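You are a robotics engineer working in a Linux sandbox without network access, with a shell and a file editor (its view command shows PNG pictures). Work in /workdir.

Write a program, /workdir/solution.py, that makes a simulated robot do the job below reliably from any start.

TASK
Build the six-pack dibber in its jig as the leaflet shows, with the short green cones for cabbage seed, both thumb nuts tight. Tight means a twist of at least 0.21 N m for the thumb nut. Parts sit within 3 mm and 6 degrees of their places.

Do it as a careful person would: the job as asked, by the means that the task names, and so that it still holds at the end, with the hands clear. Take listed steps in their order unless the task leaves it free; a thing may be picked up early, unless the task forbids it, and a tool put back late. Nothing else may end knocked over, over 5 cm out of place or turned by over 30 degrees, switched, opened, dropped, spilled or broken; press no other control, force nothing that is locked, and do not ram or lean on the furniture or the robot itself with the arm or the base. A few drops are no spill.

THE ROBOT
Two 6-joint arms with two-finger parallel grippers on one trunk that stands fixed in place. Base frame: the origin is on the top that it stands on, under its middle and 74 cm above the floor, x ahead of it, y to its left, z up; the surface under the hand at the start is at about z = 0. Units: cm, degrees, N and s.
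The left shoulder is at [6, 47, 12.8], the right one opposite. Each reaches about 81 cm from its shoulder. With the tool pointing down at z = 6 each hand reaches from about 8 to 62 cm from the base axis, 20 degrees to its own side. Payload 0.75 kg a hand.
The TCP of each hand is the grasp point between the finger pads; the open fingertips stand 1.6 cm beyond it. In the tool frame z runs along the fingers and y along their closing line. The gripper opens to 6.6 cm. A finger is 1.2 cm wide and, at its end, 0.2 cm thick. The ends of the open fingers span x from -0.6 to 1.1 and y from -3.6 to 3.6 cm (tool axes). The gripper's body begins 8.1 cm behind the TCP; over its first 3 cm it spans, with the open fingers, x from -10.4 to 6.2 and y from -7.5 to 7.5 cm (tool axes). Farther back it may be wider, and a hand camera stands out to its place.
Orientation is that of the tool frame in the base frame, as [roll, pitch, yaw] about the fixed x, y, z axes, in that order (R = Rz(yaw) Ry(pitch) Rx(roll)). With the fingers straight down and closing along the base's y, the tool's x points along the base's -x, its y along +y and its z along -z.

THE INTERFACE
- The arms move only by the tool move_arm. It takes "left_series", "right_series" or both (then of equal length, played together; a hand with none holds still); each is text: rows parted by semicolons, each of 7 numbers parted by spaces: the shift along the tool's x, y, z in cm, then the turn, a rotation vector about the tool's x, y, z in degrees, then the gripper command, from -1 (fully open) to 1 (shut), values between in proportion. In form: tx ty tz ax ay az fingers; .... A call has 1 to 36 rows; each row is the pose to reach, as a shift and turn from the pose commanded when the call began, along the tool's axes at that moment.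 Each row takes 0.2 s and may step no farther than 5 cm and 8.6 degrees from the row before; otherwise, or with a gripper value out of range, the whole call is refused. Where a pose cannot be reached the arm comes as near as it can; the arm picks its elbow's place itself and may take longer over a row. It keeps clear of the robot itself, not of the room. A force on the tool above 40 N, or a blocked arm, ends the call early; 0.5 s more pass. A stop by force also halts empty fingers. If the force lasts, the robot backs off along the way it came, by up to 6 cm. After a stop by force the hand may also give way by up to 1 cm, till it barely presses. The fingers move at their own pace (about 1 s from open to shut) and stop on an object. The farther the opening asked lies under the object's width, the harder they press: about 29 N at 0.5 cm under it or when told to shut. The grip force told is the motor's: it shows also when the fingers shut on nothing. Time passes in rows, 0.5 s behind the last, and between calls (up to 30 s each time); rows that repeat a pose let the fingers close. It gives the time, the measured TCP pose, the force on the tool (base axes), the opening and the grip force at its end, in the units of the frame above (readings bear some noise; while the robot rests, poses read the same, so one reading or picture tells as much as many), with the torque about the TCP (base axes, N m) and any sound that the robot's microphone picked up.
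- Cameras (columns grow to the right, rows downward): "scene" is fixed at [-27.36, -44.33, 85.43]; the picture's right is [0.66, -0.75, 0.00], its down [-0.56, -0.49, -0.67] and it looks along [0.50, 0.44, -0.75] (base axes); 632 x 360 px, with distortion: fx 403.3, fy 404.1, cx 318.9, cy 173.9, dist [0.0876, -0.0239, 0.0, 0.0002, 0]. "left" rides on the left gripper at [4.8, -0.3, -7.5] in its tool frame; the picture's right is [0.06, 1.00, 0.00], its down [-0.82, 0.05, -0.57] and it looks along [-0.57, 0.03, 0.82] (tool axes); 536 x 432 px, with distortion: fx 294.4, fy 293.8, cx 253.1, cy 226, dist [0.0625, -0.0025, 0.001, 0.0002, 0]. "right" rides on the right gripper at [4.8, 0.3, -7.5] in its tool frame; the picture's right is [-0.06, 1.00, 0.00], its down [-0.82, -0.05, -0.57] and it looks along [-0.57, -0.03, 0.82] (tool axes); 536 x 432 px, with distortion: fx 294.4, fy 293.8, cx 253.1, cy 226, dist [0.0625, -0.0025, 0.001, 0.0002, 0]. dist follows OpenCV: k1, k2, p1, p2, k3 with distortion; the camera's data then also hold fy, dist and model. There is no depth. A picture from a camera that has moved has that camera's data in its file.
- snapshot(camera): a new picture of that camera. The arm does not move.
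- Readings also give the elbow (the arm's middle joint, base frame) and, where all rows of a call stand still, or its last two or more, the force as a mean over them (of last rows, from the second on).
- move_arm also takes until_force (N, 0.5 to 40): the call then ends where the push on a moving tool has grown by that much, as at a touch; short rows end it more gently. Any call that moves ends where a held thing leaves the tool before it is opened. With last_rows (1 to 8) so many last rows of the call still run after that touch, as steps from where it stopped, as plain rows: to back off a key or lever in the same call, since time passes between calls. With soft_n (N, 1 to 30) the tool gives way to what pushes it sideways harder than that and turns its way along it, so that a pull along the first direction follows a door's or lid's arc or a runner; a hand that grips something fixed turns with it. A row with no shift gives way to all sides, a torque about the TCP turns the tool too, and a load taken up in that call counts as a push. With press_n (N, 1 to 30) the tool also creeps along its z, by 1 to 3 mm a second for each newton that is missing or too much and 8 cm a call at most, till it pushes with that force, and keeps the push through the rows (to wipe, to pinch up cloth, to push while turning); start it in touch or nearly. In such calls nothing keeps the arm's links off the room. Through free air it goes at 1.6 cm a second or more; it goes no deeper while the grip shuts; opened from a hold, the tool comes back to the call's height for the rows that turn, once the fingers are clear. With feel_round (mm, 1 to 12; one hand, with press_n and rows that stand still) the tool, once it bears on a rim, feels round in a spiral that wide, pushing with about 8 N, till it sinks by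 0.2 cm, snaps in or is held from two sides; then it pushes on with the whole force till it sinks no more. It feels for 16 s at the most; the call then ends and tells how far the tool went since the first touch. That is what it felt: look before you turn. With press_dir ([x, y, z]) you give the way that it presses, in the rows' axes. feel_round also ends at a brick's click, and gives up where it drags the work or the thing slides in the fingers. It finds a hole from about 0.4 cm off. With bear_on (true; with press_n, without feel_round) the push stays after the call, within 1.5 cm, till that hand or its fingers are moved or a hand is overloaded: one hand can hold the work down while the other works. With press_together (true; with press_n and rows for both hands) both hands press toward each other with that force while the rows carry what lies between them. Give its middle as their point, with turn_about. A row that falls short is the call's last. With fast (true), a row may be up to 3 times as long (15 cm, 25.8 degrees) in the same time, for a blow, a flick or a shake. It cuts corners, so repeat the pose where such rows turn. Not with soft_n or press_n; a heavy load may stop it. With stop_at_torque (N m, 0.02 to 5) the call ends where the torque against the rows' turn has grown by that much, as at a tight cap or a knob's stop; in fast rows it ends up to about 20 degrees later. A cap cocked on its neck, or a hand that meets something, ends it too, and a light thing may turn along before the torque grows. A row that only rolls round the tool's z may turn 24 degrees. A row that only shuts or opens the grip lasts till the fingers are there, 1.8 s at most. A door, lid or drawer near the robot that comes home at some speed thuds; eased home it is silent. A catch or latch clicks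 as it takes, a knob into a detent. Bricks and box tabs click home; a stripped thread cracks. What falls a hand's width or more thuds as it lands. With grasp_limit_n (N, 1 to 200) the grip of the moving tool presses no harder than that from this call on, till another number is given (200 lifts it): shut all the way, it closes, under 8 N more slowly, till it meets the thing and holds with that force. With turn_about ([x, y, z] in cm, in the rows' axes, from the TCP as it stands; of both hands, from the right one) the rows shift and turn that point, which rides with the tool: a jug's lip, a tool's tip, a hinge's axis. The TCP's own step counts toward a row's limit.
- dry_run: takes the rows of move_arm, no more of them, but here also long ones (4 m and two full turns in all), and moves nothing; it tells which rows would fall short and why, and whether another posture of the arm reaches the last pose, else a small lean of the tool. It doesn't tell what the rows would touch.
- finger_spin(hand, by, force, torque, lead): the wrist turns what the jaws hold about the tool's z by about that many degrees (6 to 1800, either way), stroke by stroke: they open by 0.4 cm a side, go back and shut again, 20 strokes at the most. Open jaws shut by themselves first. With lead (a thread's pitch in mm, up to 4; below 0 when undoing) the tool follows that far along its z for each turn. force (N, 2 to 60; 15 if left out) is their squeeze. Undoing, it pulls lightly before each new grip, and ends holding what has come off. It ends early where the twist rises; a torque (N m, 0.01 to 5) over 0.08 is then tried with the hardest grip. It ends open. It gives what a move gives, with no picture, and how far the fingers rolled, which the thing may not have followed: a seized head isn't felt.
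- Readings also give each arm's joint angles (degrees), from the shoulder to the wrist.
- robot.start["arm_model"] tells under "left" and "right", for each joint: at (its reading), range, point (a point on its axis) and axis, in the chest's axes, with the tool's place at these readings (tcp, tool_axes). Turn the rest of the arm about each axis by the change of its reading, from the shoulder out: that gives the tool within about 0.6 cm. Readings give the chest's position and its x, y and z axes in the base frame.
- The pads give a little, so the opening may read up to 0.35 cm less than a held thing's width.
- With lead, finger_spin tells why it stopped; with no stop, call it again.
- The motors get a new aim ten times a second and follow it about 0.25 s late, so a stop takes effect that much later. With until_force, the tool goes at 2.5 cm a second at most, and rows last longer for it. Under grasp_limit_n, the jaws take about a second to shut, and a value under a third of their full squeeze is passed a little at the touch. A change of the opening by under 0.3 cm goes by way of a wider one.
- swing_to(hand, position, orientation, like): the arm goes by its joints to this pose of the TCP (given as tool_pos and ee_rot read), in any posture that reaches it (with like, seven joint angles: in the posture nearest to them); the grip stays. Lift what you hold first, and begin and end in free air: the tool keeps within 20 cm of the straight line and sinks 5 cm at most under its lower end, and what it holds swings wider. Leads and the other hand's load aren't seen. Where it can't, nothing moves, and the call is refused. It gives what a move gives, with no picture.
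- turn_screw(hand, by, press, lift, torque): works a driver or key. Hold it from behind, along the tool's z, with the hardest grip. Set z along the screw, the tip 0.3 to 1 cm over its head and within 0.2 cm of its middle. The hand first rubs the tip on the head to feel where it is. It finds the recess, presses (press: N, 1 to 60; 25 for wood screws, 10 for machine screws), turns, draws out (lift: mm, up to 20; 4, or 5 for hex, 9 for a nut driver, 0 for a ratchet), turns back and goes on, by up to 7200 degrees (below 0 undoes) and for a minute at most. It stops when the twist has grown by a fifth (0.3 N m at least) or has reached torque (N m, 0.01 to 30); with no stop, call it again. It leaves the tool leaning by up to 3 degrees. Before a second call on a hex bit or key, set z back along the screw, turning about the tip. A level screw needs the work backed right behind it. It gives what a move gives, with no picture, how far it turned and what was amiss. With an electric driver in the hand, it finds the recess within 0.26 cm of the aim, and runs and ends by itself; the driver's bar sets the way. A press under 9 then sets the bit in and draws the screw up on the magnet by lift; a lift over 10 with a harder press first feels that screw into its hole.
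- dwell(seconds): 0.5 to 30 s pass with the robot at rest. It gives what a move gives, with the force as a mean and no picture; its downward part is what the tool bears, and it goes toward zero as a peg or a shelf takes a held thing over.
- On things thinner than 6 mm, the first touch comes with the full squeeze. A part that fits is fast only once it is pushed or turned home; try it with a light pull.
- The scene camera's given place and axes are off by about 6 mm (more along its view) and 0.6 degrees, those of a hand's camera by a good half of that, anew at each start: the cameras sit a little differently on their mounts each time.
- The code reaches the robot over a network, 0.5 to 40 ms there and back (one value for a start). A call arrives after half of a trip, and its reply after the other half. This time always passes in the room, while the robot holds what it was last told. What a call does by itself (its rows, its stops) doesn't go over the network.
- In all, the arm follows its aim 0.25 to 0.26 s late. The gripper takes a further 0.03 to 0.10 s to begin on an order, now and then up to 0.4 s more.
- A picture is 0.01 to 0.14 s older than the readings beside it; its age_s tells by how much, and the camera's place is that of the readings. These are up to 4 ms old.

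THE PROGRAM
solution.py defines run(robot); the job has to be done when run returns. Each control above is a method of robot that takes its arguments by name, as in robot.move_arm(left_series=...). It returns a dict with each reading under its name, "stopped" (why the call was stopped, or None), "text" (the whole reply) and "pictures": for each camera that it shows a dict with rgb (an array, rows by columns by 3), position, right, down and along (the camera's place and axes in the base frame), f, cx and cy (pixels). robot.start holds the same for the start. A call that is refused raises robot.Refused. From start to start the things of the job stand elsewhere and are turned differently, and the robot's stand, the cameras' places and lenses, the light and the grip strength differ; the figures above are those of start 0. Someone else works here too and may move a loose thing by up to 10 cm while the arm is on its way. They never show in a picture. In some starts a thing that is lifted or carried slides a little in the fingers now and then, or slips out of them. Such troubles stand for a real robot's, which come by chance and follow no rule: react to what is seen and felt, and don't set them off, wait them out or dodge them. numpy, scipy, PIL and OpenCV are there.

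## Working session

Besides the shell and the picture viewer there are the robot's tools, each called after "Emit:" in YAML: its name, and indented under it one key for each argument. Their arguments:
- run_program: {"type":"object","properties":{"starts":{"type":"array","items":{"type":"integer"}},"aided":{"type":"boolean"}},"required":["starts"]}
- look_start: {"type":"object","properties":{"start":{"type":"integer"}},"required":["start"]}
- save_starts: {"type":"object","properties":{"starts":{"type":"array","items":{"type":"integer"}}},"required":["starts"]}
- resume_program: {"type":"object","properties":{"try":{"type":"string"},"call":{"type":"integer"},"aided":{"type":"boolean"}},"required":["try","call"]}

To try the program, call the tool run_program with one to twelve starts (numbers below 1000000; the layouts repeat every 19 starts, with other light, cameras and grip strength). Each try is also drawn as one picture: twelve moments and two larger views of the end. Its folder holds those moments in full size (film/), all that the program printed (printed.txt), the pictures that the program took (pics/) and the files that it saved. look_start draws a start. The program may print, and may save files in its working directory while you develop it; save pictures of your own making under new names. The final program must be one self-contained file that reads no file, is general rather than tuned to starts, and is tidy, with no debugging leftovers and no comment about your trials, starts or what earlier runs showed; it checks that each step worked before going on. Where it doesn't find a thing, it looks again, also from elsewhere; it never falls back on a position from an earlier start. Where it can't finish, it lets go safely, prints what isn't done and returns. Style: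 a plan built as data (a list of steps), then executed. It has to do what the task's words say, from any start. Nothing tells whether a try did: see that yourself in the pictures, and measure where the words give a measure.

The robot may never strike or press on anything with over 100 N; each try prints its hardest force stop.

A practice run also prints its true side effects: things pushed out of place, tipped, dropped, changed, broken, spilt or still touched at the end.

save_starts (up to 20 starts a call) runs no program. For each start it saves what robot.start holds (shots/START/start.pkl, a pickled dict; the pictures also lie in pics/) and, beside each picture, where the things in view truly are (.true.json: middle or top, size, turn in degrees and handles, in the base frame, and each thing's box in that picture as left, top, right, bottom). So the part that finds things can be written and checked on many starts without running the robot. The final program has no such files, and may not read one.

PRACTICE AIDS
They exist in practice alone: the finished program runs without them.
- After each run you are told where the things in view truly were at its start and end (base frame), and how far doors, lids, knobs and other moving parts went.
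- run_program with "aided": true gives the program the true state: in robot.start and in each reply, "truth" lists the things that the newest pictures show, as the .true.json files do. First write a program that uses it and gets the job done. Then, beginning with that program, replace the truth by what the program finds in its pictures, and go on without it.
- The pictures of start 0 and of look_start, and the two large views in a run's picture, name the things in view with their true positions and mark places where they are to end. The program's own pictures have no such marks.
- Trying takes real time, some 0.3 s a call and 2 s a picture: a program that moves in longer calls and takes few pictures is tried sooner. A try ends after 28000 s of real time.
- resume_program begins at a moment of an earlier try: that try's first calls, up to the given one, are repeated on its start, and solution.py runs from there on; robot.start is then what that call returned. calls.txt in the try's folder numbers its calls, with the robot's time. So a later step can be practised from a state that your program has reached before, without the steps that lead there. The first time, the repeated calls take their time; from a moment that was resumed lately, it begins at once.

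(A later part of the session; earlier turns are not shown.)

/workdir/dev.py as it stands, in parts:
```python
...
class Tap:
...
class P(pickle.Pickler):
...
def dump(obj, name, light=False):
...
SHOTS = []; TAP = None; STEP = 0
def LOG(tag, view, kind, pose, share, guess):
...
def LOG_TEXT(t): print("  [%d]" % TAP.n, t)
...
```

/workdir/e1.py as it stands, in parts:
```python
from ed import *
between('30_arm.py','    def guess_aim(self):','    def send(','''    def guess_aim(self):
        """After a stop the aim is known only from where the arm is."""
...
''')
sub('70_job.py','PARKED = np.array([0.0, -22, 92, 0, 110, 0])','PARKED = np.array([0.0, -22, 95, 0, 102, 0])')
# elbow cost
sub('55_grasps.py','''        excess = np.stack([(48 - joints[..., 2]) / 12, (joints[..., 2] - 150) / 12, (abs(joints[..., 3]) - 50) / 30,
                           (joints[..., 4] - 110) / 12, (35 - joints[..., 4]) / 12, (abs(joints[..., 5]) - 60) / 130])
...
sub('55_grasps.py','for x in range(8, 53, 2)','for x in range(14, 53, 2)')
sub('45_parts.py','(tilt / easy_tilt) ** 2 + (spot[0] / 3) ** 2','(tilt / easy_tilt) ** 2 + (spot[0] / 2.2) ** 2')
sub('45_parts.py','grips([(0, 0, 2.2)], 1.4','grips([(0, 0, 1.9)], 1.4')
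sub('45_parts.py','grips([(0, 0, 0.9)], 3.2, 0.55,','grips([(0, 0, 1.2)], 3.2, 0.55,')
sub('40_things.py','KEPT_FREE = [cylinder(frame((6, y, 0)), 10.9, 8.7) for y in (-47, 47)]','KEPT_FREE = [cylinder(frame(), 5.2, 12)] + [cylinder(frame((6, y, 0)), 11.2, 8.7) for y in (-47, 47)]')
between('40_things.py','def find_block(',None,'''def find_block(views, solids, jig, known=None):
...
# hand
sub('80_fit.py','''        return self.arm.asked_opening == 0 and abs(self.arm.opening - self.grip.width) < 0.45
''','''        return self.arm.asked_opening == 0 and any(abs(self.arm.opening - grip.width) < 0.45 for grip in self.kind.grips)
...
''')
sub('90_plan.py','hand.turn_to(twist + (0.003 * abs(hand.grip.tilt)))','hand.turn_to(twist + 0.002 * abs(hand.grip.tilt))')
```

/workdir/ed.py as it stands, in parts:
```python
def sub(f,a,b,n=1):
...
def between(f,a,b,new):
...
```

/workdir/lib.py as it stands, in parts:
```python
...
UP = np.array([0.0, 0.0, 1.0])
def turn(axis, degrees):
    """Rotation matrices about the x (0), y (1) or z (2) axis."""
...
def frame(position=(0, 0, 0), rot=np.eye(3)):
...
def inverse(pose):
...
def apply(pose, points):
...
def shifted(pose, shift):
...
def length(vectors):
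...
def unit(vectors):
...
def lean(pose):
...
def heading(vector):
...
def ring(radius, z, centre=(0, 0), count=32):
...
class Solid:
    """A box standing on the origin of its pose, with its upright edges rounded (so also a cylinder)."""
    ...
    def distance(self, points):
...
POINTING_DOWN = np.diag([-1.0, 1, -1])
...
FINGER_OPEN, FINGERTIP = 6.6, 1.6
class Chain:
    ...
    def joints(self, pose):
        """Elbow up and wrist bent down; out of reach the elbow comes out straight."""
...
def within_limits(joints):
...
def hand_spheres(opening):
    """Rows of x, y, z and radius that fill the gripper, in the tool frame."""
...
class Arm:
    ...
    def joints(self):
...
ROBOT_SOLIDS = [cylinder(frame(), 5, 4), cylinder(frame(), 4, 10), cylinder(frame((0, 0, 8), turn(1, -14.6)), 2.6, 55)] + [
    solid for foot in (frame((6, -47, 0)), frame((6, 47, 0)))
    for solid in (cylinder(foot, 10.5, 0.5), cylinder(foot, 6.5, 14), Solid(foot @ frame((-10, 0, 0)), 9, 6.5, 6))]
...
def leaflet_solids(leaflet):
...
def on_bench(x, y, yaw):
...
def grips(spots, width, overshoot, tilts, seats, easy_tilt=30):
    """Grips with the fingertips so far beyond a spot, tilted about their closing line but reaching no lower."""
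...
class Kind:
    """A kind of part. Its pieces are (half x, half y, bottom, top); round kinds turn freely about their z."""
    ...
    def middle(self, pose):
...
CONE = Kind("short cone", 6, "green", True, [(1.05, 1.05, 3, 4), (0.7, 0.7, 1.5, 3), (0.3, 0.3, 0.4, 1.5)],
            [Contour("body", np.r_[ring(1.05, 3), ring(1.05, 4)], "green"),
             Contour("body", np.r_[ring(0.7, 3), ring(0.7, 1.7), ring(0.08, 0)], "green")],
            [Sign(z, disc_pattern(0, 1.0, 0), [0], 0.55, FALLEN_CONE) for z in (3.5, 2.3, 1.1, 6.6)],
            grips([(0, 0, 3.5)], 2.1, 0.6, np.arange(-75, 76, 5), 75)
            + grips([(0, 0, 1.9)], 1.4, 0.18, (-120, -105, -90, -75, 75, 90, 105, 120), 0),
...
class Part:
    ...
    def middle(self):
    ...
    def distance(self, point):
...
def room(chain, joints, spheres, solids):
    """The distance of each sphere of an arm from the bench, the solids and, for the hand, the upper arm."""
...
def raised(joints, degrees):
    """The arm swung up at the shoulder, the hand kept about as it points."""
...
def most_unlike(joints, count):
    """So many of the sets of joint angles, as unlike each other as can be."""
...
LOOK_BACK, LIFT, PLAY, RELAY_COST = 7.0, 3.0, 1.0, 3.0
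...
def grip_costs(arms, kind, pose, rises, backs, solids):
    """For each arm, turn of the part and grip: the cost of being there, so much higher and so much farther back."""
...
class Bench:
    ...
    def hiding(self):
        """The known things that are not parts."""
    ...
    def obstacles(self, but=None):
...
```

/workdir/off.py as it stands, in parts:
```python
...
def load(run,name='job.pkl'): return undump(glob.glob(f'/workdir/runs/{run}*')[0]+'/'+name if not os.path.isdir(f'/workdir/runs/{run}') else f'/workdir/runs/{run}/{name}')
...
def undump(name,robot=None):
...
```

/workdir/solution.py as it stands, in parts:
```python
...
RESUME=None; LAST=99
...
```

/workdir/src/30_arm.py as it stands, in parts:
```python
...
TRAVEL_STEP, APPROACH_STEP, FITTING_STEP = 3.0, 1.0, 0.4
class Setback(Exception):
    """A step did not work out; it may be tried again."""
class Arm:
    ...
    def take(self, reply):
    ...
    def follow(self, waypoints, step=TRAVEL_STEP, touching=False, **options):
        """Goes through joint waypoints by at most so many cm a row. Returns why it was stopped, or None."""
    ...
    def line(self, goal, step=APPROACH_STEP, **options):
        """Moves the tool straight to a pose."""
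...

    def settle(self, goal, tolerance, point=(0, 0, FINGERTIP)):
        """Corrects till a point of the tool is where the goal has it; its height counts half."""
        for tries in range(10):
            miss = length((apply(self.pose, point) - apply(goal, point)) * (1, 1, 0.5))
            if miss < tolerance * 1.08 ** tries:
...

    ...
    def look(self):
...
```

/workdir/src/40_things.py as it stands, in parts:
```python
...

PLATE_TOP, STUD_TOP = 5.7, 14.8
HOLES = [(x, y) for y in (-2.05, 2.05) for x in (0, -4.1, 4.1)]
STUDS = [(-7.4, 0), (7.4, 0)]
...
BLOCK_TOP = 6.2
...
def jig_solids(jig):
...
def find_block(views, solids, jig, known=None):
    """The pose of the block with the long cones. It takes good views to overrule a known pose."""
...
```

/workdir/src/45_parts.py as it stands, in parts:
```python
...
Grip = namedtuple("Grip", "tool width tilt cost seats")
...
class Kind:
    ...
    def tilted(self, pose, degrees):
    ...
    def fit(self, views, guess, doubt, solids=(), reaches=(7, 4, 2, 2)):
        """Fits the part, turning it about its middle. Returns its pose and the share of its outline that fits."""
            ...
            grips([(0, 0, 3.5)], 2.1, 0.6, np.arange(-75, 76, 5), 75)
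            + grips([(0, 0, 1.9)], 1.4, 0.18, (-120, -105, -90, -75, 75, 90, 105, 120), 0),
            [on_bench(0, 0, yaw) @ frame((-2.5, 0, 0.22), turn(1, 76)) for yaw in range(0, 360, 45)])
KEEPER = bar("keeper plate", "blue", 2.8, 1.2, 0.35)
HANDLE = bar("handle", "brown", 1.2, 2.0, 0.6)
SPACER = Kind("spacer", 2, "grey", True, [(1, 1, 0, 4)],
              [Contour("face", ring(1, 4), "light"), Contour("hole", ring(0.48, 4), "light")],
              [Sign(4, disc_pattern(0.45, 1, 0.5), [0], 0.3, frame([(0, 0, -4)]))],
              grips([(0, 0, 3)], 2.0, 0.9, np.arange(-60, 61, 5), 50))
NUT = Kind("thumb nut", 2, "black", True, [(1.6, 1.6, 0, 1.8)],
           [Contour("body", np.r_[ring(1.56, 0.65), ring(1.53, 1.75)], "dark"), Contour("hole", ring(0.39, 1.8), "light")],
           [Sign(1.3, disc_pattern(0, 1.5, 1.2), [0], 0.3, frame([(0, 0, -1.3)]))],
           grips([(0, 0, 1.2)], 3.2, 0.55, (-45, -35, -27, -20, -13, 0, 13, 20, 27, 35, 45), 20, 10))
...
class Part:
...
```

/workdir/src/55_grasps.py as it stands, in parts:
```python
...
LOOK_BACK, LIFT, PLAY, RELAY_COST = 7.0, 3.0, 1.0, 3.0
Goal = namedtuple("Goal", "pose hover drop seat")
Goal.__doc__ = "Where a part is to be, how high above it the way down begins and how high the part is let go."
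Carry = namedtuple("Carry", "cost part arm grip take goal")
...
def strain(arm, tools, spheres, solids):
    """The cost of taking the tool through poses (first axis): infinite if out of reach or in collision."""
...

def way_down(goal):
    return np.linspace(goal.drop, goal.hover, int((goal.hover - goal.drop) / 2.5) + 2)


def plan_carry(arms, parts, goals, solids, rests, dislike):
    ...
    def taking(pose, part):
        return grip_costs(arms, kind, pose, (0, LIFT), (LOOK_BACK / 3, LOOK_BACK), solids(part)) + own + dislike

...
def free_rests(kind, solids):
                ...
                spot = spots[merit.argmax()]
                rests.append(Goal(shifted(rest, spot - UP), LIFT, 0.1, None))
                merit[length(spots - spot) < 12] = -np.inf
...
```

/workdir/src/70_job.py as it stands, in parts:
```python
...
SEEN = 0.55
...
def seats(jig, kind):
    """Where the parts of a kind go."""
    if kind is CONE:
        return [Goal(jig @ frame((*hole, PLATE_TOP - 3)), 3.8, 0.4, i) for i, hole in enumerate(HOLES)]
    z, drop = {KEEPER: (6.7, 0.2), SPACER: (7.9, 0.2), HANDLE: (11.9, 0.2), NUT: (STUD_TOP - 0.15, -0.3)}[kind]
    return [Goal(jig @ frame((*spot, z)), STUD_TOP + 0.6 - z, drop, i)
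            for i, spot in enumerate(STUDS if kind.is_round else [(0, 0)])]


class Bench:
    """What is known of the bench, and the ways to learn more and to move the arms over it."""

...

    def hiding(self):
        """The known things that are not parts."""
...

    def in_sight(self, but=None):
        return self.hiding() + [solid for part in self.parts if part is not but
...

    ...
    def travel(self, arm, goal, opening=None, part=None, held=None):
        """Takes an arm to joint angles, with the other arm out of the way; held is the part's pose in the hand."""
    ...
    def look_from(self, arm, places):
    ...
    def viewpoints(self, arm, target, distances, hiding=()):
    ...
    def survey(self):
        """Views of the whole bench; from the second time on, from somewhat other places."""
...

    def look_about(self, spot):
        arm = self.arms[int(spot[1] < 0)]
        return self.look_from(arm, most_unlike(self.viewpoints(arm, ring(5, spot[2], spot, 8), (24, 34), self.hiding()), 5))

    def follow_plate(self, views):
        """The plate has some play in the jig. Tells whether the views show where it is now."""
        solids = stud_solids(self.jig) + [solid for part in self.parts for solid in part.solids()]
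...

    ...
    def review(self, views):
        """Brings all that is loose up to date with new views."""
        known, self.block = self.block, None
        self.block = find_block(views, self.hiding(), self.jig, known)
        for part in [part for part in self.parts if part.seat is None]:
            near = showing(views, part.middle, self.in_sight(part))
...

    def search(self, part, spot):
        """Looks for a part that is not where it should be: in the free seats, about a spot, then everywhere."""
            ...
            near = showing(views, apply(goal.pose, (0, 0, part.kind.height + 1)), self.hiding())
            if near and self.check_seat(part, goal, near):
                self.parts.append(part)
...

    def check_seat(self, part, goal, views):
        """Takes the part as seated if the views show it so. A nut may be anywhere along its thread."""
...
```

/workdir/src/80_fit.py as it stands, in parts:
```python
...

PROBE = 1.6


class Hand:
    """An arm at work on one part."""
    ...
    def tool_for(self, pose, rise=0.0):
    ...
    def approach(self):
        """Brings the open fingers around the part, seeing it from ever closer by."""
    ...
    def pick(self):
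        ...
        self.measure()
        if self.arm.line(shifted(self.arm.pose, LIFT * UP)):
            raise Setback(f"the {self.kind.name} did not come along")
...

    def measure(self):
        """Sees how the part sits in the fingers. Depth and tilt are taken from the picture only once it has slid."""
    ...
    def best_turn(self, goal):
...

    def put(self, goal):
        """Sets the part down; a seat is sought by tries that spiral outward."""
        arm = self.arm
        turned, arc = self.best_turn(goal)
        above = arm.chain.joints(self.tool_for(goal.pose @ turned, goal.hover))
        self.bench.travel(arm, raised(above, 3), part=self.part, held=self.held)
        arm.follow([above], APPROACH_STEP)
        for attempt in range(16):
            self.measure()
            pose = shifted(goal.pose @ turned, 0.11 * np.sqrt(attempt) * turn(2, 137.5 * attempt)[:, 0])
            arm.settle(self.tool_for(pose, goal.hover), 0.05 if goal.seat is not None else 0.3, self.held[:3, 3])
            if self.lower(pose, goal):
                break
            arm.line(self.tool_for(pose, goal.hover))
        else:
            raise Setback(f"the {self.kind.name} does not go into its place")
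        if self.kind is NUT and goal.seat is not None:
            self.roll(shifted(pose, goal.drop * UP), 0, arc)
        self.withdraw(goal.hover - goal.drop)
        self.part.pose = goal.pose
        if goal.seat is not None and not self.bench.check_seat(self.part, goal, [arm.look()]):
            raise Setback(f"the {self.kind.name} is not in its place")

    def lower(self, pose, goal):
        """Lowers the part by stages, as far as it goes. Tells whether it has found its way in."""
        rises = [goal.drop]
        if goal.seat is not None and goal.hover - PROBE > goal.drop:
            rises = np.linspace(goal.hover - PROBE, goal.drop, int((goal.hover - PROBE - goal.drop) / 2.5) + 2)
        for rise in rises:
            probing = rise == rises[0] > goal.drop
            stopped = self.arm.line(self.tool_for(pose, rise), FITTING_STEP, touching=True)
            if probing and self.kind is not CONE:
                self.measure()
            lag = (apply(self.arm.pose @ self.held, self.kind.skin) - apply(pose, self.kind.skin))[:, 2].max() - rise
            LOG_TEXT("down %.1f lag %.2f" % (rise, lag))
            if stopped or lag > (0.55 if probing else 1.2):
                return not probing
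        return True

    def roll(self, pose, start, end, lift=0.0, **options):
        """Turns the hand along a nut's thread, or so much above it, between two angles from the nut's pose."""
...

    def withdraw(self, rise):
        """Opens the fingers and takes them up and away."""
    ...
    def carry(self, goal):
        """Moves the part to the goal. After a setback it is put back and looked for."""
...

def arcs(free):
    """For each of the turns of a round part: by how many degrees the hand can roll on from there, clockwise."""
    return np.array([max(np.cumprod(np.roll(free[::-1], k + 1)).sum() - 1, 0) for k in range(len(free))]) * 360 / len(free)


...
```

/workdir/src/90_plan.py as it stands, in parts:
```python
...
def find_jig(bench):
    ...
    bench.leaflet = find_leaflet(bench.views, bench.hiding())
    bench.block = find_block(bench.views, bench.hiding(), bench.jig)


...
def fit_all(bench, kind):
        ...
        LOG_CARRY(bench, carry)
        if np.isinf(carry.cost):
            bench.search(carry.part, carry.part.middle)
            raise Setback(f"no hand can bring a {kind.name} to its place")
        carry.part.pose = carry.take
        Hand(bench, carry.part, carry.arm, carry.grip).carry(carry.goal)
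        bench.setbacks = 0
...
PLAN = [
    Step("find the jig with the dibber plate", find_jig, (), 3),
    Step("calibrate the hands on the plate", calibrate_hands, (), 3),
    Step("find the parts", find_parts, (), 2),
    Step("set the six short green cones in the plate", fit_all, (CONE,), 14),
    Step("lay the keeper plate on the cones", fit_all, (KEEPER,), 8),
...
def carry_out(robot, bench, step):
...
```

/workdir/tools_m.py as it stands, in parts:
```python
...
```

View /workdir/v.png

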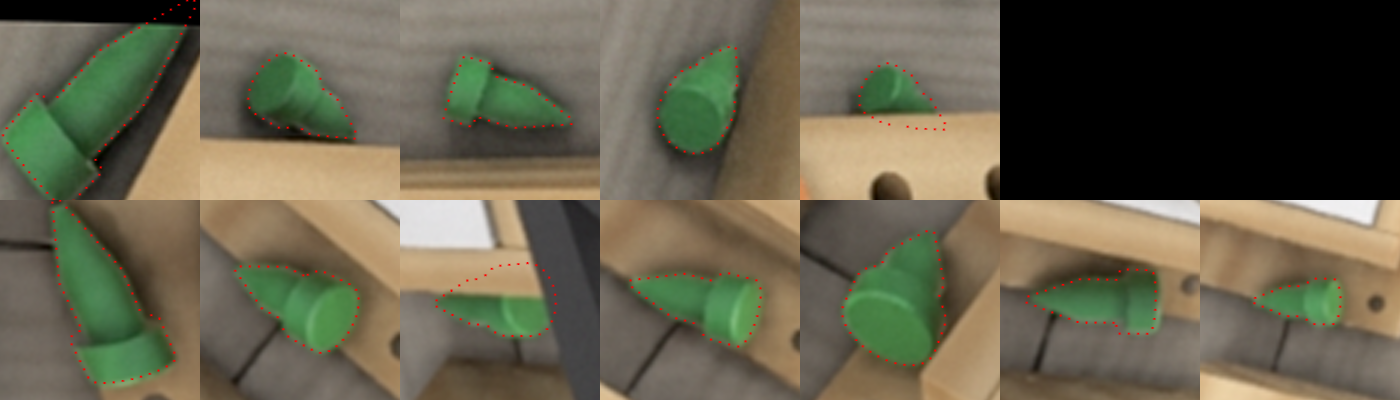

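```bash
cd /workdir && cat > t49.py <<'E'
from off import *
import time
def first(run):
    f=sorted(glob.glob(f'runs/{run}/b*.pkl'),key=lambda s:int(s.split('/b')[-1][:-4]))
    return [undump(x)[0] for x in f[2:3]][0]
rng=np.random.default_rng(1)
cases=[]
for r in ('024_start28','024_start37'):
    b,S=load(r); V=[s for s in S if s[0]=='review'][-1]; P=[x for x in V[2] if x[0]==0 and lean(x[1])>1][0]
    b.parts=[p for p in b.parts if lean(p.pose)<1]; cases.append((b,P[1]))
for r in ('024_start24','024_start25','024_start29','024_start36','024_start27'):
    b=first(r); sol=b.obstacles(); n=0
    while n<16:
        pose=on_bench(rng.uniform(10,55),rng.uniform(-25,42),rng.uniform(0,360))@frame((-2.5,0,.08),turn(1,76))
        sk=apply(pose,CONE.skin); d=min(s.distance(sk).min() for s in sol); d2=min(s.distance(sk).min() for s in b.hiding()[len(ROBOT_SOLIDS):])
        if d>0.02 and d2<3 and min(s.distance(sk).min() for s in leaflet_solids(b.leaflet))>3: cases.append((b,pose)); n+=1
import pickle
def best(b,pose,gr,play):
    global PLAY
    PLAY=play; K=Kind('x',1,'green',True,CONE.pieces,[],[],gr)
    return grip_costs(b.arms,K,pose,(0,LIFT),(LOOK_BACK/3,LOOK_BACK),b.obstacles()).min()
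T=np.arange(-120,121,15)
sets={'now':(CONE.grips,1.0),'now.6':(CONE.grips,.6),'head.25':(grips([(0,0,3.5)],2.1,.25,T,75),1.0),'head.25/.6':(grips([(0,0,3.5)],2.1,.25,T,75),.6),
 'shank wide':(grips([(0,0,1.9)],1.4,.18,np.r_[-135:-40:15,45:136:15],0),1.0),'shank/.6':(grips([(0,0,1.9)],1.4,.18,np.r_[-135:-40:15,45:136:15],0),.6)}
if __name__=='__main__':
  R={}
  for k,(g,p) in sets.items():
    t=time.time(); R[k]=np.array([best(b,pose,g,p) for b,pose in cases]); print(k,R[k][:2],np.isfinite(R[k][2:]).mean().round(2),np.isfinite(np.minimum(R[k],R['now'])[2:]).mean().round(2),'%.0fs'%(time.time()-t),flush=True)
  print('all',np.isfinite(np.min(list(R.values()),0))[2:].mean())
E
timeout 570 python3 t49.py
```

```text
now [inf inf] 0.74 0.74 13s
now.6 [inf inf] 0.74 0.74 13s
head.25 [inf inf] 0.78 0.82 5s
head.25/.6 [inf inf] 0.78 0.82 5s
shank wide [inf inf] 0.69 0.74 4s
shank/.6 [inf inf] 0.69 0.74 4s
all 0.825
```

```bash
cd /workdir && sed -i 's/    global PLAY/    import off/; s/    PLAY=play; K=/    off.PLAY=play; K=/' t49.py && timeout 300 python3 t49.py && cat > t50.py <<'E'
from t49 import *
for b,pose in cases[:2]:
    arm=b.arms[0]; print(CONE.middle(pose),pose[:3,2],b.block[:2,3],heading(b.block[:3,0]),[round(s.distance(apply(pose,CONE.skin)).min(),2) for s in b.obstacles() if s.distance(apply(pose,CONE.skin)).min()<4])
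    for k,(gr,play) in sets.items():
        tools=(pose@frame(rot=turn(2,np.arange(0,360,5))))[:,None]@np.array([g.tool for g in gr]); J=arm.chain.joints(tools); ok=within_limits(J); out=[]
        for h,g in enumerate(gr):
            sp=hand_spheres(g.width+play); rm=room(arm.chain,J[:,h],sp,b.obstacles()); need=np.r_[0.07+0.045*(1.6-sp[:,2]),[2.]*8]; m=np.where(ok[:,h],(rm-need).min(-1),-9); t=m.argmax(); i=(rm[t]-need).argmin()
            out.append((m[t].round(2),g.tilt,g.width,t*5,sp[min(i,len(sp)-1)].round(1).tolist(),round(180-lean(tools[t,h]))))
        print('  ',k,max(out))
E
timeout 270 python3 t50.py
```

```text
now [inf inf] 0.74 0.74 13s
now.6 [inf inf] 0.74 0.74 12s
head.25 [inf inf] 0.78 0.82 5s
head.25/.6 [inf inf] 0.82 0.85 5s
shank wide [inf inf] 0.69 0.74 4s
shank/.6 [inf inf] 0.69 0.74 4s
all 0.85Traceback (most recent call last):
  File "/workdir/t50.py", line 3, in <module>
    arm=b.arms[0]; print(CONE.middle(pose),pose[:3,2],b.block[:2,3],heading(b.block[:3,0]),[round(s.distance(apply(pose,CONE.skin)).min(),2) for s in b.obstacles() if s.distance(apply(pose,CONE.skin)).min()<4])
                                                      ~~~~~~~^^^^^^
TypeError: 'NoneType' object is not subscriptable
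```

```bash
cd /workdir && sed -i 's/    b.parts=\[p for p in b.parts if lean(p.pose)<1\]; cases/    b.block=first(r).block; b.parts=[p for p in b.parts if lean(p.pose)<1]; cases/' t49.py && timeout 270 python3 t50.py
```

```text
[45.11 20.71  0.79] [0.32 0.92 0.22] [38.22 24.  ] 91.22442731927386 [np.float64(0.99), np.float64(2.39)]
   now (np.float64(-0.04), 75, 1.4, np.int64(210), [0.8, 1.3, 1.4, 0.1], 29)
   now.6 (np.float64(0.13), -75, 1.4, np.int64(25), [-0.2, -1.1, 1.4, 0.1], 24)
   head.25 (np.float64(0.14), np.int64(-75), 2.1, np.int64(25), [1.1, 2.7, -2.6, 1.1], 24)
   head.25/.6 (np.float64(0.26), np.int64(-75), 2.1, np.int64(25), [-0.2, -1.5, 1.4, 0.1], 24)
   shank wide (np.float64(-0.04), np.int64(75), 1.4, np.int64(210), [0.8, 1.3, 1.4, 0.1], 29)
   shank/.6 (np.float64(0.13), np.int64(-75), 1.4, np.int64(25), [-0.2, -1.1, 1.4, 0.1], 24)
[39.05 17.98  1.9 ] [-0.94 -0.24  0.22] [36.68 31.  ] 90.90241461306049 [np.float64(0.1), np.float64(3.29), np.float64(1.33), np.float64(2.76)]
   now (np.float64(-0.65), -90, 1.4, np.int64(0), [1.4, -2.6, -3.9, 1.2], 13)
   now.6 (np.float64(-0.57), -90, 1.4, np.int64(0), [-0.2, 6.3, -9.5, 1.6], 13)
   head.25 (np.float64(-0.79), np.int64(-75), 2.1, np.int64(10), [-0.6, 2.4, -1.5, 0.9], 10)
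   head.25/.6 (np.float64(-0.66), np.int64(75), 2.1, np.int64(190), [-1.1, 2.8, -3.9, 1.2], 10)
   shank wide (np.float64(-0.65), np.int64(-90), 1.4, np.int64(0), [1.4, -2.6, -3.9, 1.2], 13)
   shank/.6 (np.float64(-0.57), np.int64(-90), 1.4, np.int64(0), [-0.2, 6.3, -9.5, 1.6], 13)
```

```bash
cd /workdir && grep -l "left the tool" runs/024*/printed.txt; grep -h "Setback" runs/024*/printed.txt | cut -d: -f2- | sort | uniq -c; cat > e2.py <<'E'
from ed import *
sub('40_things.py','PLATE_TOP, STUD_TOP = 5.7, 14.8','PLATE_TOP, STUD_SHOULDER, STUD_TOP = 5.7, 13.5, 14.8')
sub('55_grasps.py','''Goal = namedtuple("Goal", "pose hover drop seat")
Goal.__doc__ = "Where a part is to be, how high above it the way down begins and how high the part is let go."''',
'''Goal = namedtuple("Goal", "pose hover probes drop seat")
Goal.__doc__ = "Where a part is to be; how high above that its way down begins, has passed each rim, and it is let go."''')
sub('55_grasps.py','Goal(shifted(rest, spot - UP), LIFT, 0.1, None)','Goal(shifted(rest, spot - UP), LIFT, (), 0.1, None)')
sub('55_grasps.py','grip_costs(arms, kind, pose, (0, LIFT),','grip_costs(arms, kind, pose, (0, lift_from(pose)),')
sub('55_grasps.py','def way_down(goal):','''def lift_from(pose):
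    """How far a part goes straight up when it is taken; one that may hang on the studs has to come off them."""
    return max(STUD_TOP + 0.6 - pose[2, 3], LIFT) if pose[2, 3] > PLATE_TOP + 1.5 else LIFT


def way_down(goal):''')
open('src/55_grasps.py','a').write('''

def plan_nudge(arms, part, solids, rng):
    """A push with shut fingers that takes a part out into the open: the arm, the 'grip' it begins at, and the shift."""
    skin, spheres = apply(part.pose, part.kind.skin), hand_spheres(0)
    least = min(0.1, *(solid.distance(skin).min() for solid in solids)) - 0.1
    pushes = []
    for way in turn(2, np.arange(0, 360, 15))[:, :, 0]:
        for shift in way * np.arange(1.0, 7)[:, None]:
            if min(solid.distance(skin + shift).min() for solid in solids) < least:
                break
            pushes.append((min(5, *(solid.distance(part.middle + shift + 2 * UP) for solid in solids))
                           + 0.1 * length(shift) + 0.7 * rng.random(), shift))
    swings, slants = turn(2, rng.uniform(0, 360, 300)), 35 * rng.random(300)
    attitudes = frame(rot=swings @ turn(1, slants) @ turn(2, rng.uniform(0, 360, 300)) @ POINTING_DOWN)
    for _, shift in sorted((push for push in pushes if length(push[1]) > 1.5), key=lambda push: -push[0])[:40]:
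        start = part.middle + unit(shift) * (((skin - part.middle) @ unit(shift)).min() - 1)
        start[2] = (skin[:, 2].min() + part.middle[2]) / 2 + 0.1
        tools = shifted(attitudes, start) @ frame((-0.3, 0, -FINGERTIP))
        shift = shift + unit(shift)
        path = np.array([tools, shifted(tools, shift / 2), shifted(tools, shift), tools @ frame(-LOOK_BACK * UP)])
        hidden = np.maximum(-tools[:, :3, 0] @ unit(shift), 0)
        costs = np.array([strain(arm, path, spheres, solids) + slants / 20 + 2 * hidden for arm in arms])
        a, t = np.unravel_index(costs.argmin(), costs.shape)
        if np.isfinite(costs[a, t]) and min(solid.distance(tools[t, :3, 3]) for solid in part.solids()) > 0.5:
            return arms[a], Grip(inverse(part.pose) @ tools[t], -PLAY, 0, 0, False), shift
    raise Setback(f"no hand gets at the {part.kind.name}")
''')
sub('45_parts.py','''            + grips([(0, 0, 1.9)], 1.4''','''            + [grip._replace(cost=grip.cost + 2) for grip in grips([(0, 0, 3.5)], 2.1, 0.27, np.arange(-105, 106, 15), 75)]
            + grips([(0, 0, 1.9)], 1.4''')
# bench
between('70_job.py','    if kind is CONE:\n        return [Goal(','class Bench:','''    if kind is CONE:
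        return [Goal(jig @ frame((*hole, PLATE_TOP - 3)), 3.8, (2.2,), 0.4, i) for i, hole in enumerate(HOLES)]
    z, drop = {KEEPER: (6.7, 0.2), SPACER: (7.9, 0.2), HANDLE: (11.9, 0.2), NUT: (STUD_TOP - 0.15, -0.3)}[kind]
    probes = () if kind is NUT else (STUD_TOP - 0.95 - z, STUD_SHOULDER - 1 - z)
    return [Goal(jig @ frame((*spot, z)), STUD_TOP + 0.6 - z, probes, drop, i)
            for i, spot in enumerate(STUDS if kind.is_round else [(0, 0)])]


''')
between('70_job.py','    def hiding(self):','    def in_sight(','''    def fixtures(self):
        solids = ROBOT_SOLIDS + (jig_solids(self.jig) if self.jig is not None else [])
        return solids + (leaflet_solids(self.leaflet) if self.leaflet is not None else [])

    def hiding(self):
        """The known things that are not parts."""
        return self.fixtures() + ([Solid(self.block, 9.5, 5, BLOCK_TOP)] if self.block is not None else [])

''')
sub('70_job.py','''        known, self.block = self.block, None
        self.block = find_block(views, self.hiding(), self.jig, known)
''','''        self.block = find_block(views, self.fixtures(), self.jig, self.block)
''')
between('70_job.py','    def look_about(self, spot):','    def follow_plate(','''    def look_about(self, spot):
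        arm, target = self.arms[int(spot[1] < 0)], ring(3, spot[2], spot, 8)
        places = self.viewpoints(arm, target, (24, 34), [solid for solid in self.hiding() if solid.distance(target).min() > 0.3])
        return self.look_from(arm, most_unlike(places, 5)) or self.survey()

''')
sub('70_job.py','if near and self.check_seat(part, goal, near):','if near and (self.check_seat(part, goal, near) or self.check_studs(part, goal, near)):')
open('src/70_job.py','a').write('''
    def check_studs(self, part, goal, views):
        """Takes the part as loose on the studs if the views show it stuck on its way down them."""
        if len(goal.probes) < 2:
            return False
        kind = part.kind
        guesses = [kind.tilted(shifted(goal.pose, rise * UP), tilt) for rise in np.arange(goal.hover - 1.9, 0.4, -0.7)
                   for tilt in ((0,) if kind.is_round else (-5, 0, 5))]
        pose, share = max((kind.fit(views[:4], guess, (0.1, 0.1, 0.3, 2, 2, 0.7), self.in_sight(part)) for guess in guesses),
                          key=lambda result: result[1])
        LOG("stuck", views[0], kind, pose, share, goal.pose)
        if share > SEEN:
            part.pose = pose
        return share > SEEN
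''')
sub('90_plan.py','''    bench.block = find_block(bench.views, bench.hiding(), bench.jig)''','''    bench.block = find_block(bench.views, bench.fixtures(), bench.jig)''')
# hand
sub('80_fit.py','PROBE = 1.6\n\n\n','')
sub('80_fit.py','self.arm.line(shifted(self.arm.pose, LIFT * UP)):','self.arm.line(shifted(self.arm.pose, lift_from(self.part.pose) * UP)):')
between('80_fit.py','    def put(self, goal):','    def roll(','''    def put(self, goal):
        """Sets the part down, by stages and as far as it goes."""
        arm = self.arm
        turned, arc = self.best_turn(goal)
        pose, level = goal.pose @ turned, goal.hover
        above = arm.chain.joints(self.tool_for(pose, level))
        self.bench.travel(arm, raised(above, 3), part=self.part, held=self.held)
        arm.follow([above], APPROACH_STEP)
        self.measure()
        self.align(pose, level, 0.3 if goal.seat is None else 0.05)
        for probe, widest in zip(goal.probes, (0.45, 0.12)):
            pose, level = self.feel_in(pose, level, probe, widest), probe
        for rise in np.linspace(level, goal.drop, int((level - goal.drop) / 3) + 2)[1:]:
            if arm.line(self.tool_for(pose, rise), FITTING_STEP, touching=True) or self.lag(pose, rise) > 1.2:
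                break
        if self.kind is NUT and goal.seat is not None:
            self.roll(shifted(pose, goal.drop * UP), 0, arc)
        self.withdraw(goal.hover - goal.drop)
        self.part.pose = goal.pose
        if goal.seat is not None and not self.bench.check_seat(self.part, goal, [arm.look()]):
            raise Setback(f"the {self.kind.name} is not in its place")

    def align(self, pose, rise, tolerance):
        self.arm.settle(self.tool_for(pose, rise), tolerance, apply(self.held, self.kind.skin))

    def lag(self, pose, rise):
        lag = (apply(self.arm.pose @ self.held, self.kind.skin) - apply(pose, self.kind.skin))[:, 2].max() - rise
        LOG_TEXT("down %.1f lag %.2f" % (rise, lag))
        return lag

    def feel_in(self, pose, start, end, widest):
        """Takes the part down past a rim on which it may catch, by tries that spiral outward. Returns where it went in."""
        for attempt in range(16):
            offset = min(0.11 * np.sqrt(attempt), widest) * turn(2, 137.5 * attempt)[:, 0]
            aim = pose @ frame(offset, turn(2, (0, 0.4, -0.4)[attempt % 3]))
            if attempt:
                self.arm.line(self.tool_for(aim, start))
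                self.measure()
            self.align(aim, start, 0.06)
            stopped = self.arm.line(self.tool_for(aim, end), FITTING_STEP, touching=True)
            if self.kind is not CONE:
                self.measure()
            if not stopped and self.lag(aim, end) < 0.55:
                return aim
        raise Setback(f"the {self.kind.name} does not go into its place")

''')
sub('80_fit.py','''

def arcs(free):''','''
    def nudge(self, shift):
        """Pushes the part over the bench and looks where it has got to."""
        try:
            self.approach()
            self.arm.line(shifted(self.tool_for(self.part.pose), shift), FITTING_STEP, touching=True)
        finally:
            self.withdraw(4)
            self.bench.search(self.part, self.part.middle + shift / 2)


def arcs(free):''')
sub('30_arm.py','''    def settle(self, goal, tolerance, point=(0, 0, FINGERTIP)):
        """Corrects till a point of the tool is where the goal has it; its height counts half."""''','''    def settle(self, goal, tolerance, points=(0, 0, FINGERTIP)):
        """Corrects till points of the tool are where the goal has them; their height counts half."""''')
sub('30_arm.py','miss = length((apply(self.pose, point) - apply(goal, point)) * (1, 1, 0.5))','miss = length((apply(self.pose, points) - apply(goal, points)) * (1, 1, 0.5)).mean()')
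between('90_plan.py','        if np.isinf(carry.cost):','        carry.part.pose = carry.take','''        if np.isinf(carry.cost):
            arm, grip, shift = plan_nudge(bench.arms, carry.part, bench.obstacles(carry.part), bench.rng)
            Hand(bench, carry.part, arm, grip).nudge(shift)
            raise Setback(f"a {kind.name} had to be pushed out into the open")
''')
E
python3 e2.py && cat > x8.py <<'E'
import builtins
OUT = open("out.txt", "w")
def print(*a, **k): builtins.print(*a, **k, file=OUT, flush=True)
def run(robot):
    global TAP, STEP
    TAP = tap = Tap(robot); first = 0; b = None; end = "DONE"
    try:
        if RESUME:
            b, first = undump("/workdir/runs/%s/b%d.pkl" % RESUME[:2], tap); tap.n = RESUME[1]
            if "left_tool_pos" in robot.start:
                for a in b.arms: a.take(robot.start)
        else:
            b = Bench(tap)
        if "before" in globals(): first = before(b, first)
        for STEP in range(first, min(len(PLAN), LAST + 1)):
            if not carry_out(tap, b, PLAN[STEP]):
                end = "GAVE UP " + PLAN[STEP].words; break
            dump((b, STEP + 1), "b%d.pkl" % tap.n, True)
    except Exception: end = traceback.format_exc()[-600:]
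    print(end); dump((b, SHOTS), "job.pkl"); pickle.dump(tap.log, open("log.pkl", "wb"))
    builtins.print(end, "calls", tap.n, "cpu", round(time.process_time()), [l.split(": ", 1)[1].strip()[:50] for l in open("out.txt") if l.startswith("Setback")][:6])
E
cat > t51.py <<'E'
from t49 import *
n=0
for b,pose in cases:
    p=Part(CONE,pose); t=time.time()
    c=grip_costs(b.arms,CONE,pose,(0,LIFT),(LOOK_BACK/3,LOOK_BACK),b.obstacles()).min()
    if np.isfinite(c): continue
    try:
        a,g,s=plan_nudge(b.arms,p,b.obstacles(),b.rng); tool=pose@g.tool
        c=grip_costs(b.arms,CONE,shifted(pose,s-unit(s)),(0,LIFT),(LOOK_BACK/3,LOOK_BACK),b.obstacles()).min()
        print(p.middle,pose[:3,2],a.name,s,'lean',round(180-lean(tool)),apply(tool,(.3,0,1.6)),'after %.1f %.1fs'%(c,time.time()-t))
    except Setback as e: print(p.middle,pose[:3,2],e,b.jig[:2,3],b.block[:2,3])
E
timeout 500 python3 t51.py
```

```text
     34  a keeper plate is not to be seen
      5  the keeper plate is not in its place
      1  the keeper plate is not where it was
      2  the short cone is not where it was
      2  the short cone sits badly in the fingers
      3  the thumb nut is not in the grip
[39.05 17.98  1.9 ] [-0.94 -0.24  0.22] left [-6.  0.  0.] lean 8 [41.66 17.98  1.6 ] after 0.0 1.0s
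[19.77 41.35  0.56] [ 0.8  -0.55  0.24] left [0.78 2.9  0.  ] lean 20 [19.09 38.81  0.26] after 1.6 1.4s
[35.19 25.96  0.56] [-0.22  0.94  0.24] left [3.  5.2 0. ] lean 21 [34.02 23.93  0.26] after 0.0 2.7s
[30.93 20.14  0.56] [0.09 0.97 0.24] no hand gets at the short cone [30.01  4.84] [28.1  32.03]
[20.44 34.41  0.56] [0.86 0.45 0.24] no hand gets at the short cone [30.01  4.84] [28.1  32.03]
[45.24  6.56  0.56] [ 0.74 -0.63  0.24] left [5.8  1.55 0.  ] lean 12 [43.19  6.01  0.26] after 1.5 2.2s
[43.79  6.32  0.56] [ 0.93 -0.27  0.24] left [5.8  1.55 0.  ] lean 14 [41.39  5.68  0.26] after 2.5 2.4s
[45.96 19.2   0.56] [-0.96 -0.12  0.24] left [-1.81  6.76  0.  ] lean 24 [46.45 17.36  0.26] after 0.0 2.7s
[44.04 20.18  0.56] [-0.92  0.32  0.24] left [-7.  0.  0.] lean 9 [46.63 20.18  0.26] after inf 1.3s
[41.96 21.05  0.56] [0.97 0.04 0.24] left [-2.9  -0.78  0.  ] lean 17 [45.08 21.88  0.26] after inf 1.7s
[48.74  2.58  0.56] [ 0.58 -0.77  0.24] no hand gets at the short cone [40.04  5.42] [37.72 32.34]
[30.24 37.52  0.56] [0.55 0.8  0.24] no hand gets at the short cone [40.04  5.42] [37.72 32.34]
[48.03 16.09  0.56] [-0.19 -0.95  0.24] left [0. 7. 0.] lean 11 [48.03 12.86  0.26] after 4.3 0.5s
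[50.23 22.02  0.56] [-0.94 -0.24  0.24] left [3.5  6.06 0.  ] lean 14 [48.68 19.33  0.26] after 0.0 0.7s
[ 24.98 -17.3    0.56] [-0.13 -0.96  0.24] right [ 1.81 -6.76  0.  ] lean 34 [ 24.32 -14.82   0.26] after 0.0 0.8s
[22.29 19.28  0.56] [ 0.28 -0.93  0.24] left [-6.06 -3.5   0.  ] lean 33 [23.85 20.18  0.26] after 0.1 3.1s
```

```bash
cd /workdir && ls && wc -l src/*.py && cat build.sh r.py x8.py dev.py && ls runs | tail -30
```

```text
an.py
base.py
build.sh
cal.pkl
cal1.py
cal2.py
cal3.py
cal4.py
cal5.py
cal6.py
col.py
dev.py
e1.py
e2.py
ed.py
ex1.py
ex2.py
ex3.py
ex4.py
ex5.py
fing.py
fr.py
fr2.py
fr3.py
g1.py
g2.py
guardB.pkl
kin.py
lib.py
off.py
pics
r.py
runs
sh.py
shots
solution.py
src
src_022
src_023
start0
t1.py
t10.py
t11.py
t12.py
t2.py
t20.py
t21.py
t22.py
t23.py
t24.py
t25.py
t26.py
t3.py
t30.py
t31.py
t32.py
t33.py
t34.py
t35.py
t36.py
t37.py
t38.py
t39.py
t4.py
t40.py
t41.py
t42.py
t43.py
t44.py
t45.py
t46.py
t47.py
t48.py
t49.py
t5.py
t50.py
t51.py
t6.py
t7.py
t8.py
t9.py
tools_m.py
v
v.png
x1.py
x2.py
x3.py
x4.py
x5.py
x6.py
x7.py
x8.py
  205 src/10_geom.py
  205 src/20_view.py
  124 src/30_arm.py
  116 src/40_things.py
  180 src/45_parts.py
   81 src/50_routes.py
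  129 src/55_grasps.py
  179 src/70_job.py
  267 src/80_fit.py
  131 src/90_plan.py
 1617 total
#!/bin/bash
# build.sh [dev file]: concatenates src/*.py (+ dev file) into solution.py; lib.py is the same without the dev file
cd /workdir; cat src/*.py > lib.py; cat lib.py $@ > solution.py
RESUME=None; LAST=99
import builtins
OUT = open("out.txt", "w")
def print(*a, **k): builtins.print(*a, **k, file=OUT, flush=True)
def run(robot):
    global TAP, STEP
    TAP = tap = Tap(robot); first = 0; b = None; end = "DONE"
    try:
        if RESUME:
            b, first = undump("/workdir/runs/%s/b%d.pkl" % RESUME[:2], tap); tap.n = RESUME[1]
            if "left_tool_pos" in robot.start:
                for a in b.arms: a.take(robot.start)
        else:
            b = Bench(tap)
        if "before" in globals(): first = before(b, first)
        for STEP in range(first, min(len(PLAN), LAST + 1)):
            if not carry_out(tap, b, PLAN[STEP]):
                end = "GAVE UP " + PLAN[STEP].words; break
            dump((b, STEP + 1), "b%d.pkl" % tap.n, True)
    except Exception: end = traceback.format_exc()[-600:]
    print(end); dump((b, SHOTS), "job.pkl"); pickle.dump(tap.log, open("log.pkl", "wb"))
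    builtins.print(end, "calls", tap.n, "cpu", round(time.process_time()), [l.split(": ", 1)[1].strip()[:50] for l in open("out.txt") if l.startswith("Setback")][:6])


# ================= development harness (not part of the final program)
import pickle, time, traceback
DEBUG = False
np.set_printoptions(precision=2, suppress=True, linewidth=170)


class Tap:
    def __init__(self, robot):
        self.robot, self.start, self.Refused, self.n, self.log, self.truth = robot, robot.start, robot.Refused, 0, [], robot.start.get("truth")

    def __getattr__(self, name):
        def call(**k):
            try: o = getattr(self.robot, name)(**k)
            except self.Refused as e:
                print("  [%d] REFUSED" % self.n, name, e, str(k)[:300]); raise
            self.n += 1
            self.truth = o.get("truth") or self.truth
            self.log.append((name, k, {a: b for a, b in o.items() if a != "pictures"}))
            if o.get("stopped") or "sound" in str(o.get("text", "")).lower():
                print("  [%d] %s: %s" % (self.n, name, o.get("stopped")), [l for l in str(o["text"]).split("\n") if "sound" in l.lower()])
            return o
        return call


class P(pickle.Pickler):
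    def persistent_id(self, o):
        if isinstance(o, Tap): return "robot"
        if LIGHT and isinstance(o, View): return "view"
        if isinstance(o, Kind): return "kind%d" % KINDS.index(o)
        for i, s in enumerate(UNSEEN_SOLIDS):
            if o is s: return "unseen%d" % i

LIGHT = False
def dump(obj, name, light=False):
    global LIGHT; LIGHT = light
    import io, sys, types
    m = sys.modules.setdefault("lib", types.ModuleType("lib"))
    for k, v in globals().items():
        if isinstance(v, type) and v.__module__ in (__name__, "lib", "builtins", "__main__") and k not in ("P", "Tap"):
            try: v.__module__ = "lib"; setattr(m, k, v)
            except Exception: pass
    with open(name, "wb") as f: P(f).dump(obj)

def undump(name, robot=None):
    class U(pickle.Unpickler):
        def persistent_load(self, p): return None if p == "view" else robot if p == "robot" else (KINDS if p[0] == "k" else UNSEEN_SOLIDS)[int(p[-1])]
        def find_class(self, mod, k): return globals()[k] if mod == "lib" else super().find_class(mod, k)
    return U(open(name, "rb")).load()

SHOTS = []; TAP = None; STEP = 0
def LOG(tag, view, kind, pose, share, guess):
    m = frame((0, 0, kind.height / 2))
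    SHOTS.append((tag, view, KINDS.index(kind), pose, share, guess, TAP and TAP.n)); print("  ", tag, round(share, 2), to_row(inverse(guess @ m) @ pose @ m))
def LOG_TEXT(t): print("  [%d]" % TAP.n, t)
def LOG_PARTS(b, views):
    print("  [%d] parts" % (TAP.n if TAP else 0), "leaflet", b.leaflet is not None, "block", b.block is not None and b.block[:2, 3], [(p.kind.name[:6], *p.middle.round(1).tolist(), int(lean(p.pose))) for p in b.parts if p.seat is None])
    SHOTS.append(("review", list(views), [(KINDS.index(p.kind), p.pose, p.seat) for p in b.parts], TAP and TAP.n))
def LOG_CARRY(b, c):
    dump((b, STEP), "b%d.pkl" % TAP.n, True)
    print("[%d]" % TAP.n, c.part.kind.name, c.part.middle, int(lean(c.part.pose)), c.arm.name, "tilt", c.grip.tilt, "cost", round(c.cost, 1), "seat", c.goal.seat, "" if c.goal.seat is not None else c.goal.pose[:3, 3])
014_start0
015_start0
016_start0
017_start0
018_start0
019_start0
020_start0
021_start0
022_start1
022_start13
022_start14
022_start2
022_start3
022_start4
023_start20
023_start23
023_start32
023_start33
024_start24
024_start25
024_start26
024_start27
024_start28
024_start29
024_start30
024_start31
024_start34
024_start35
024_start36
024_start37
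```

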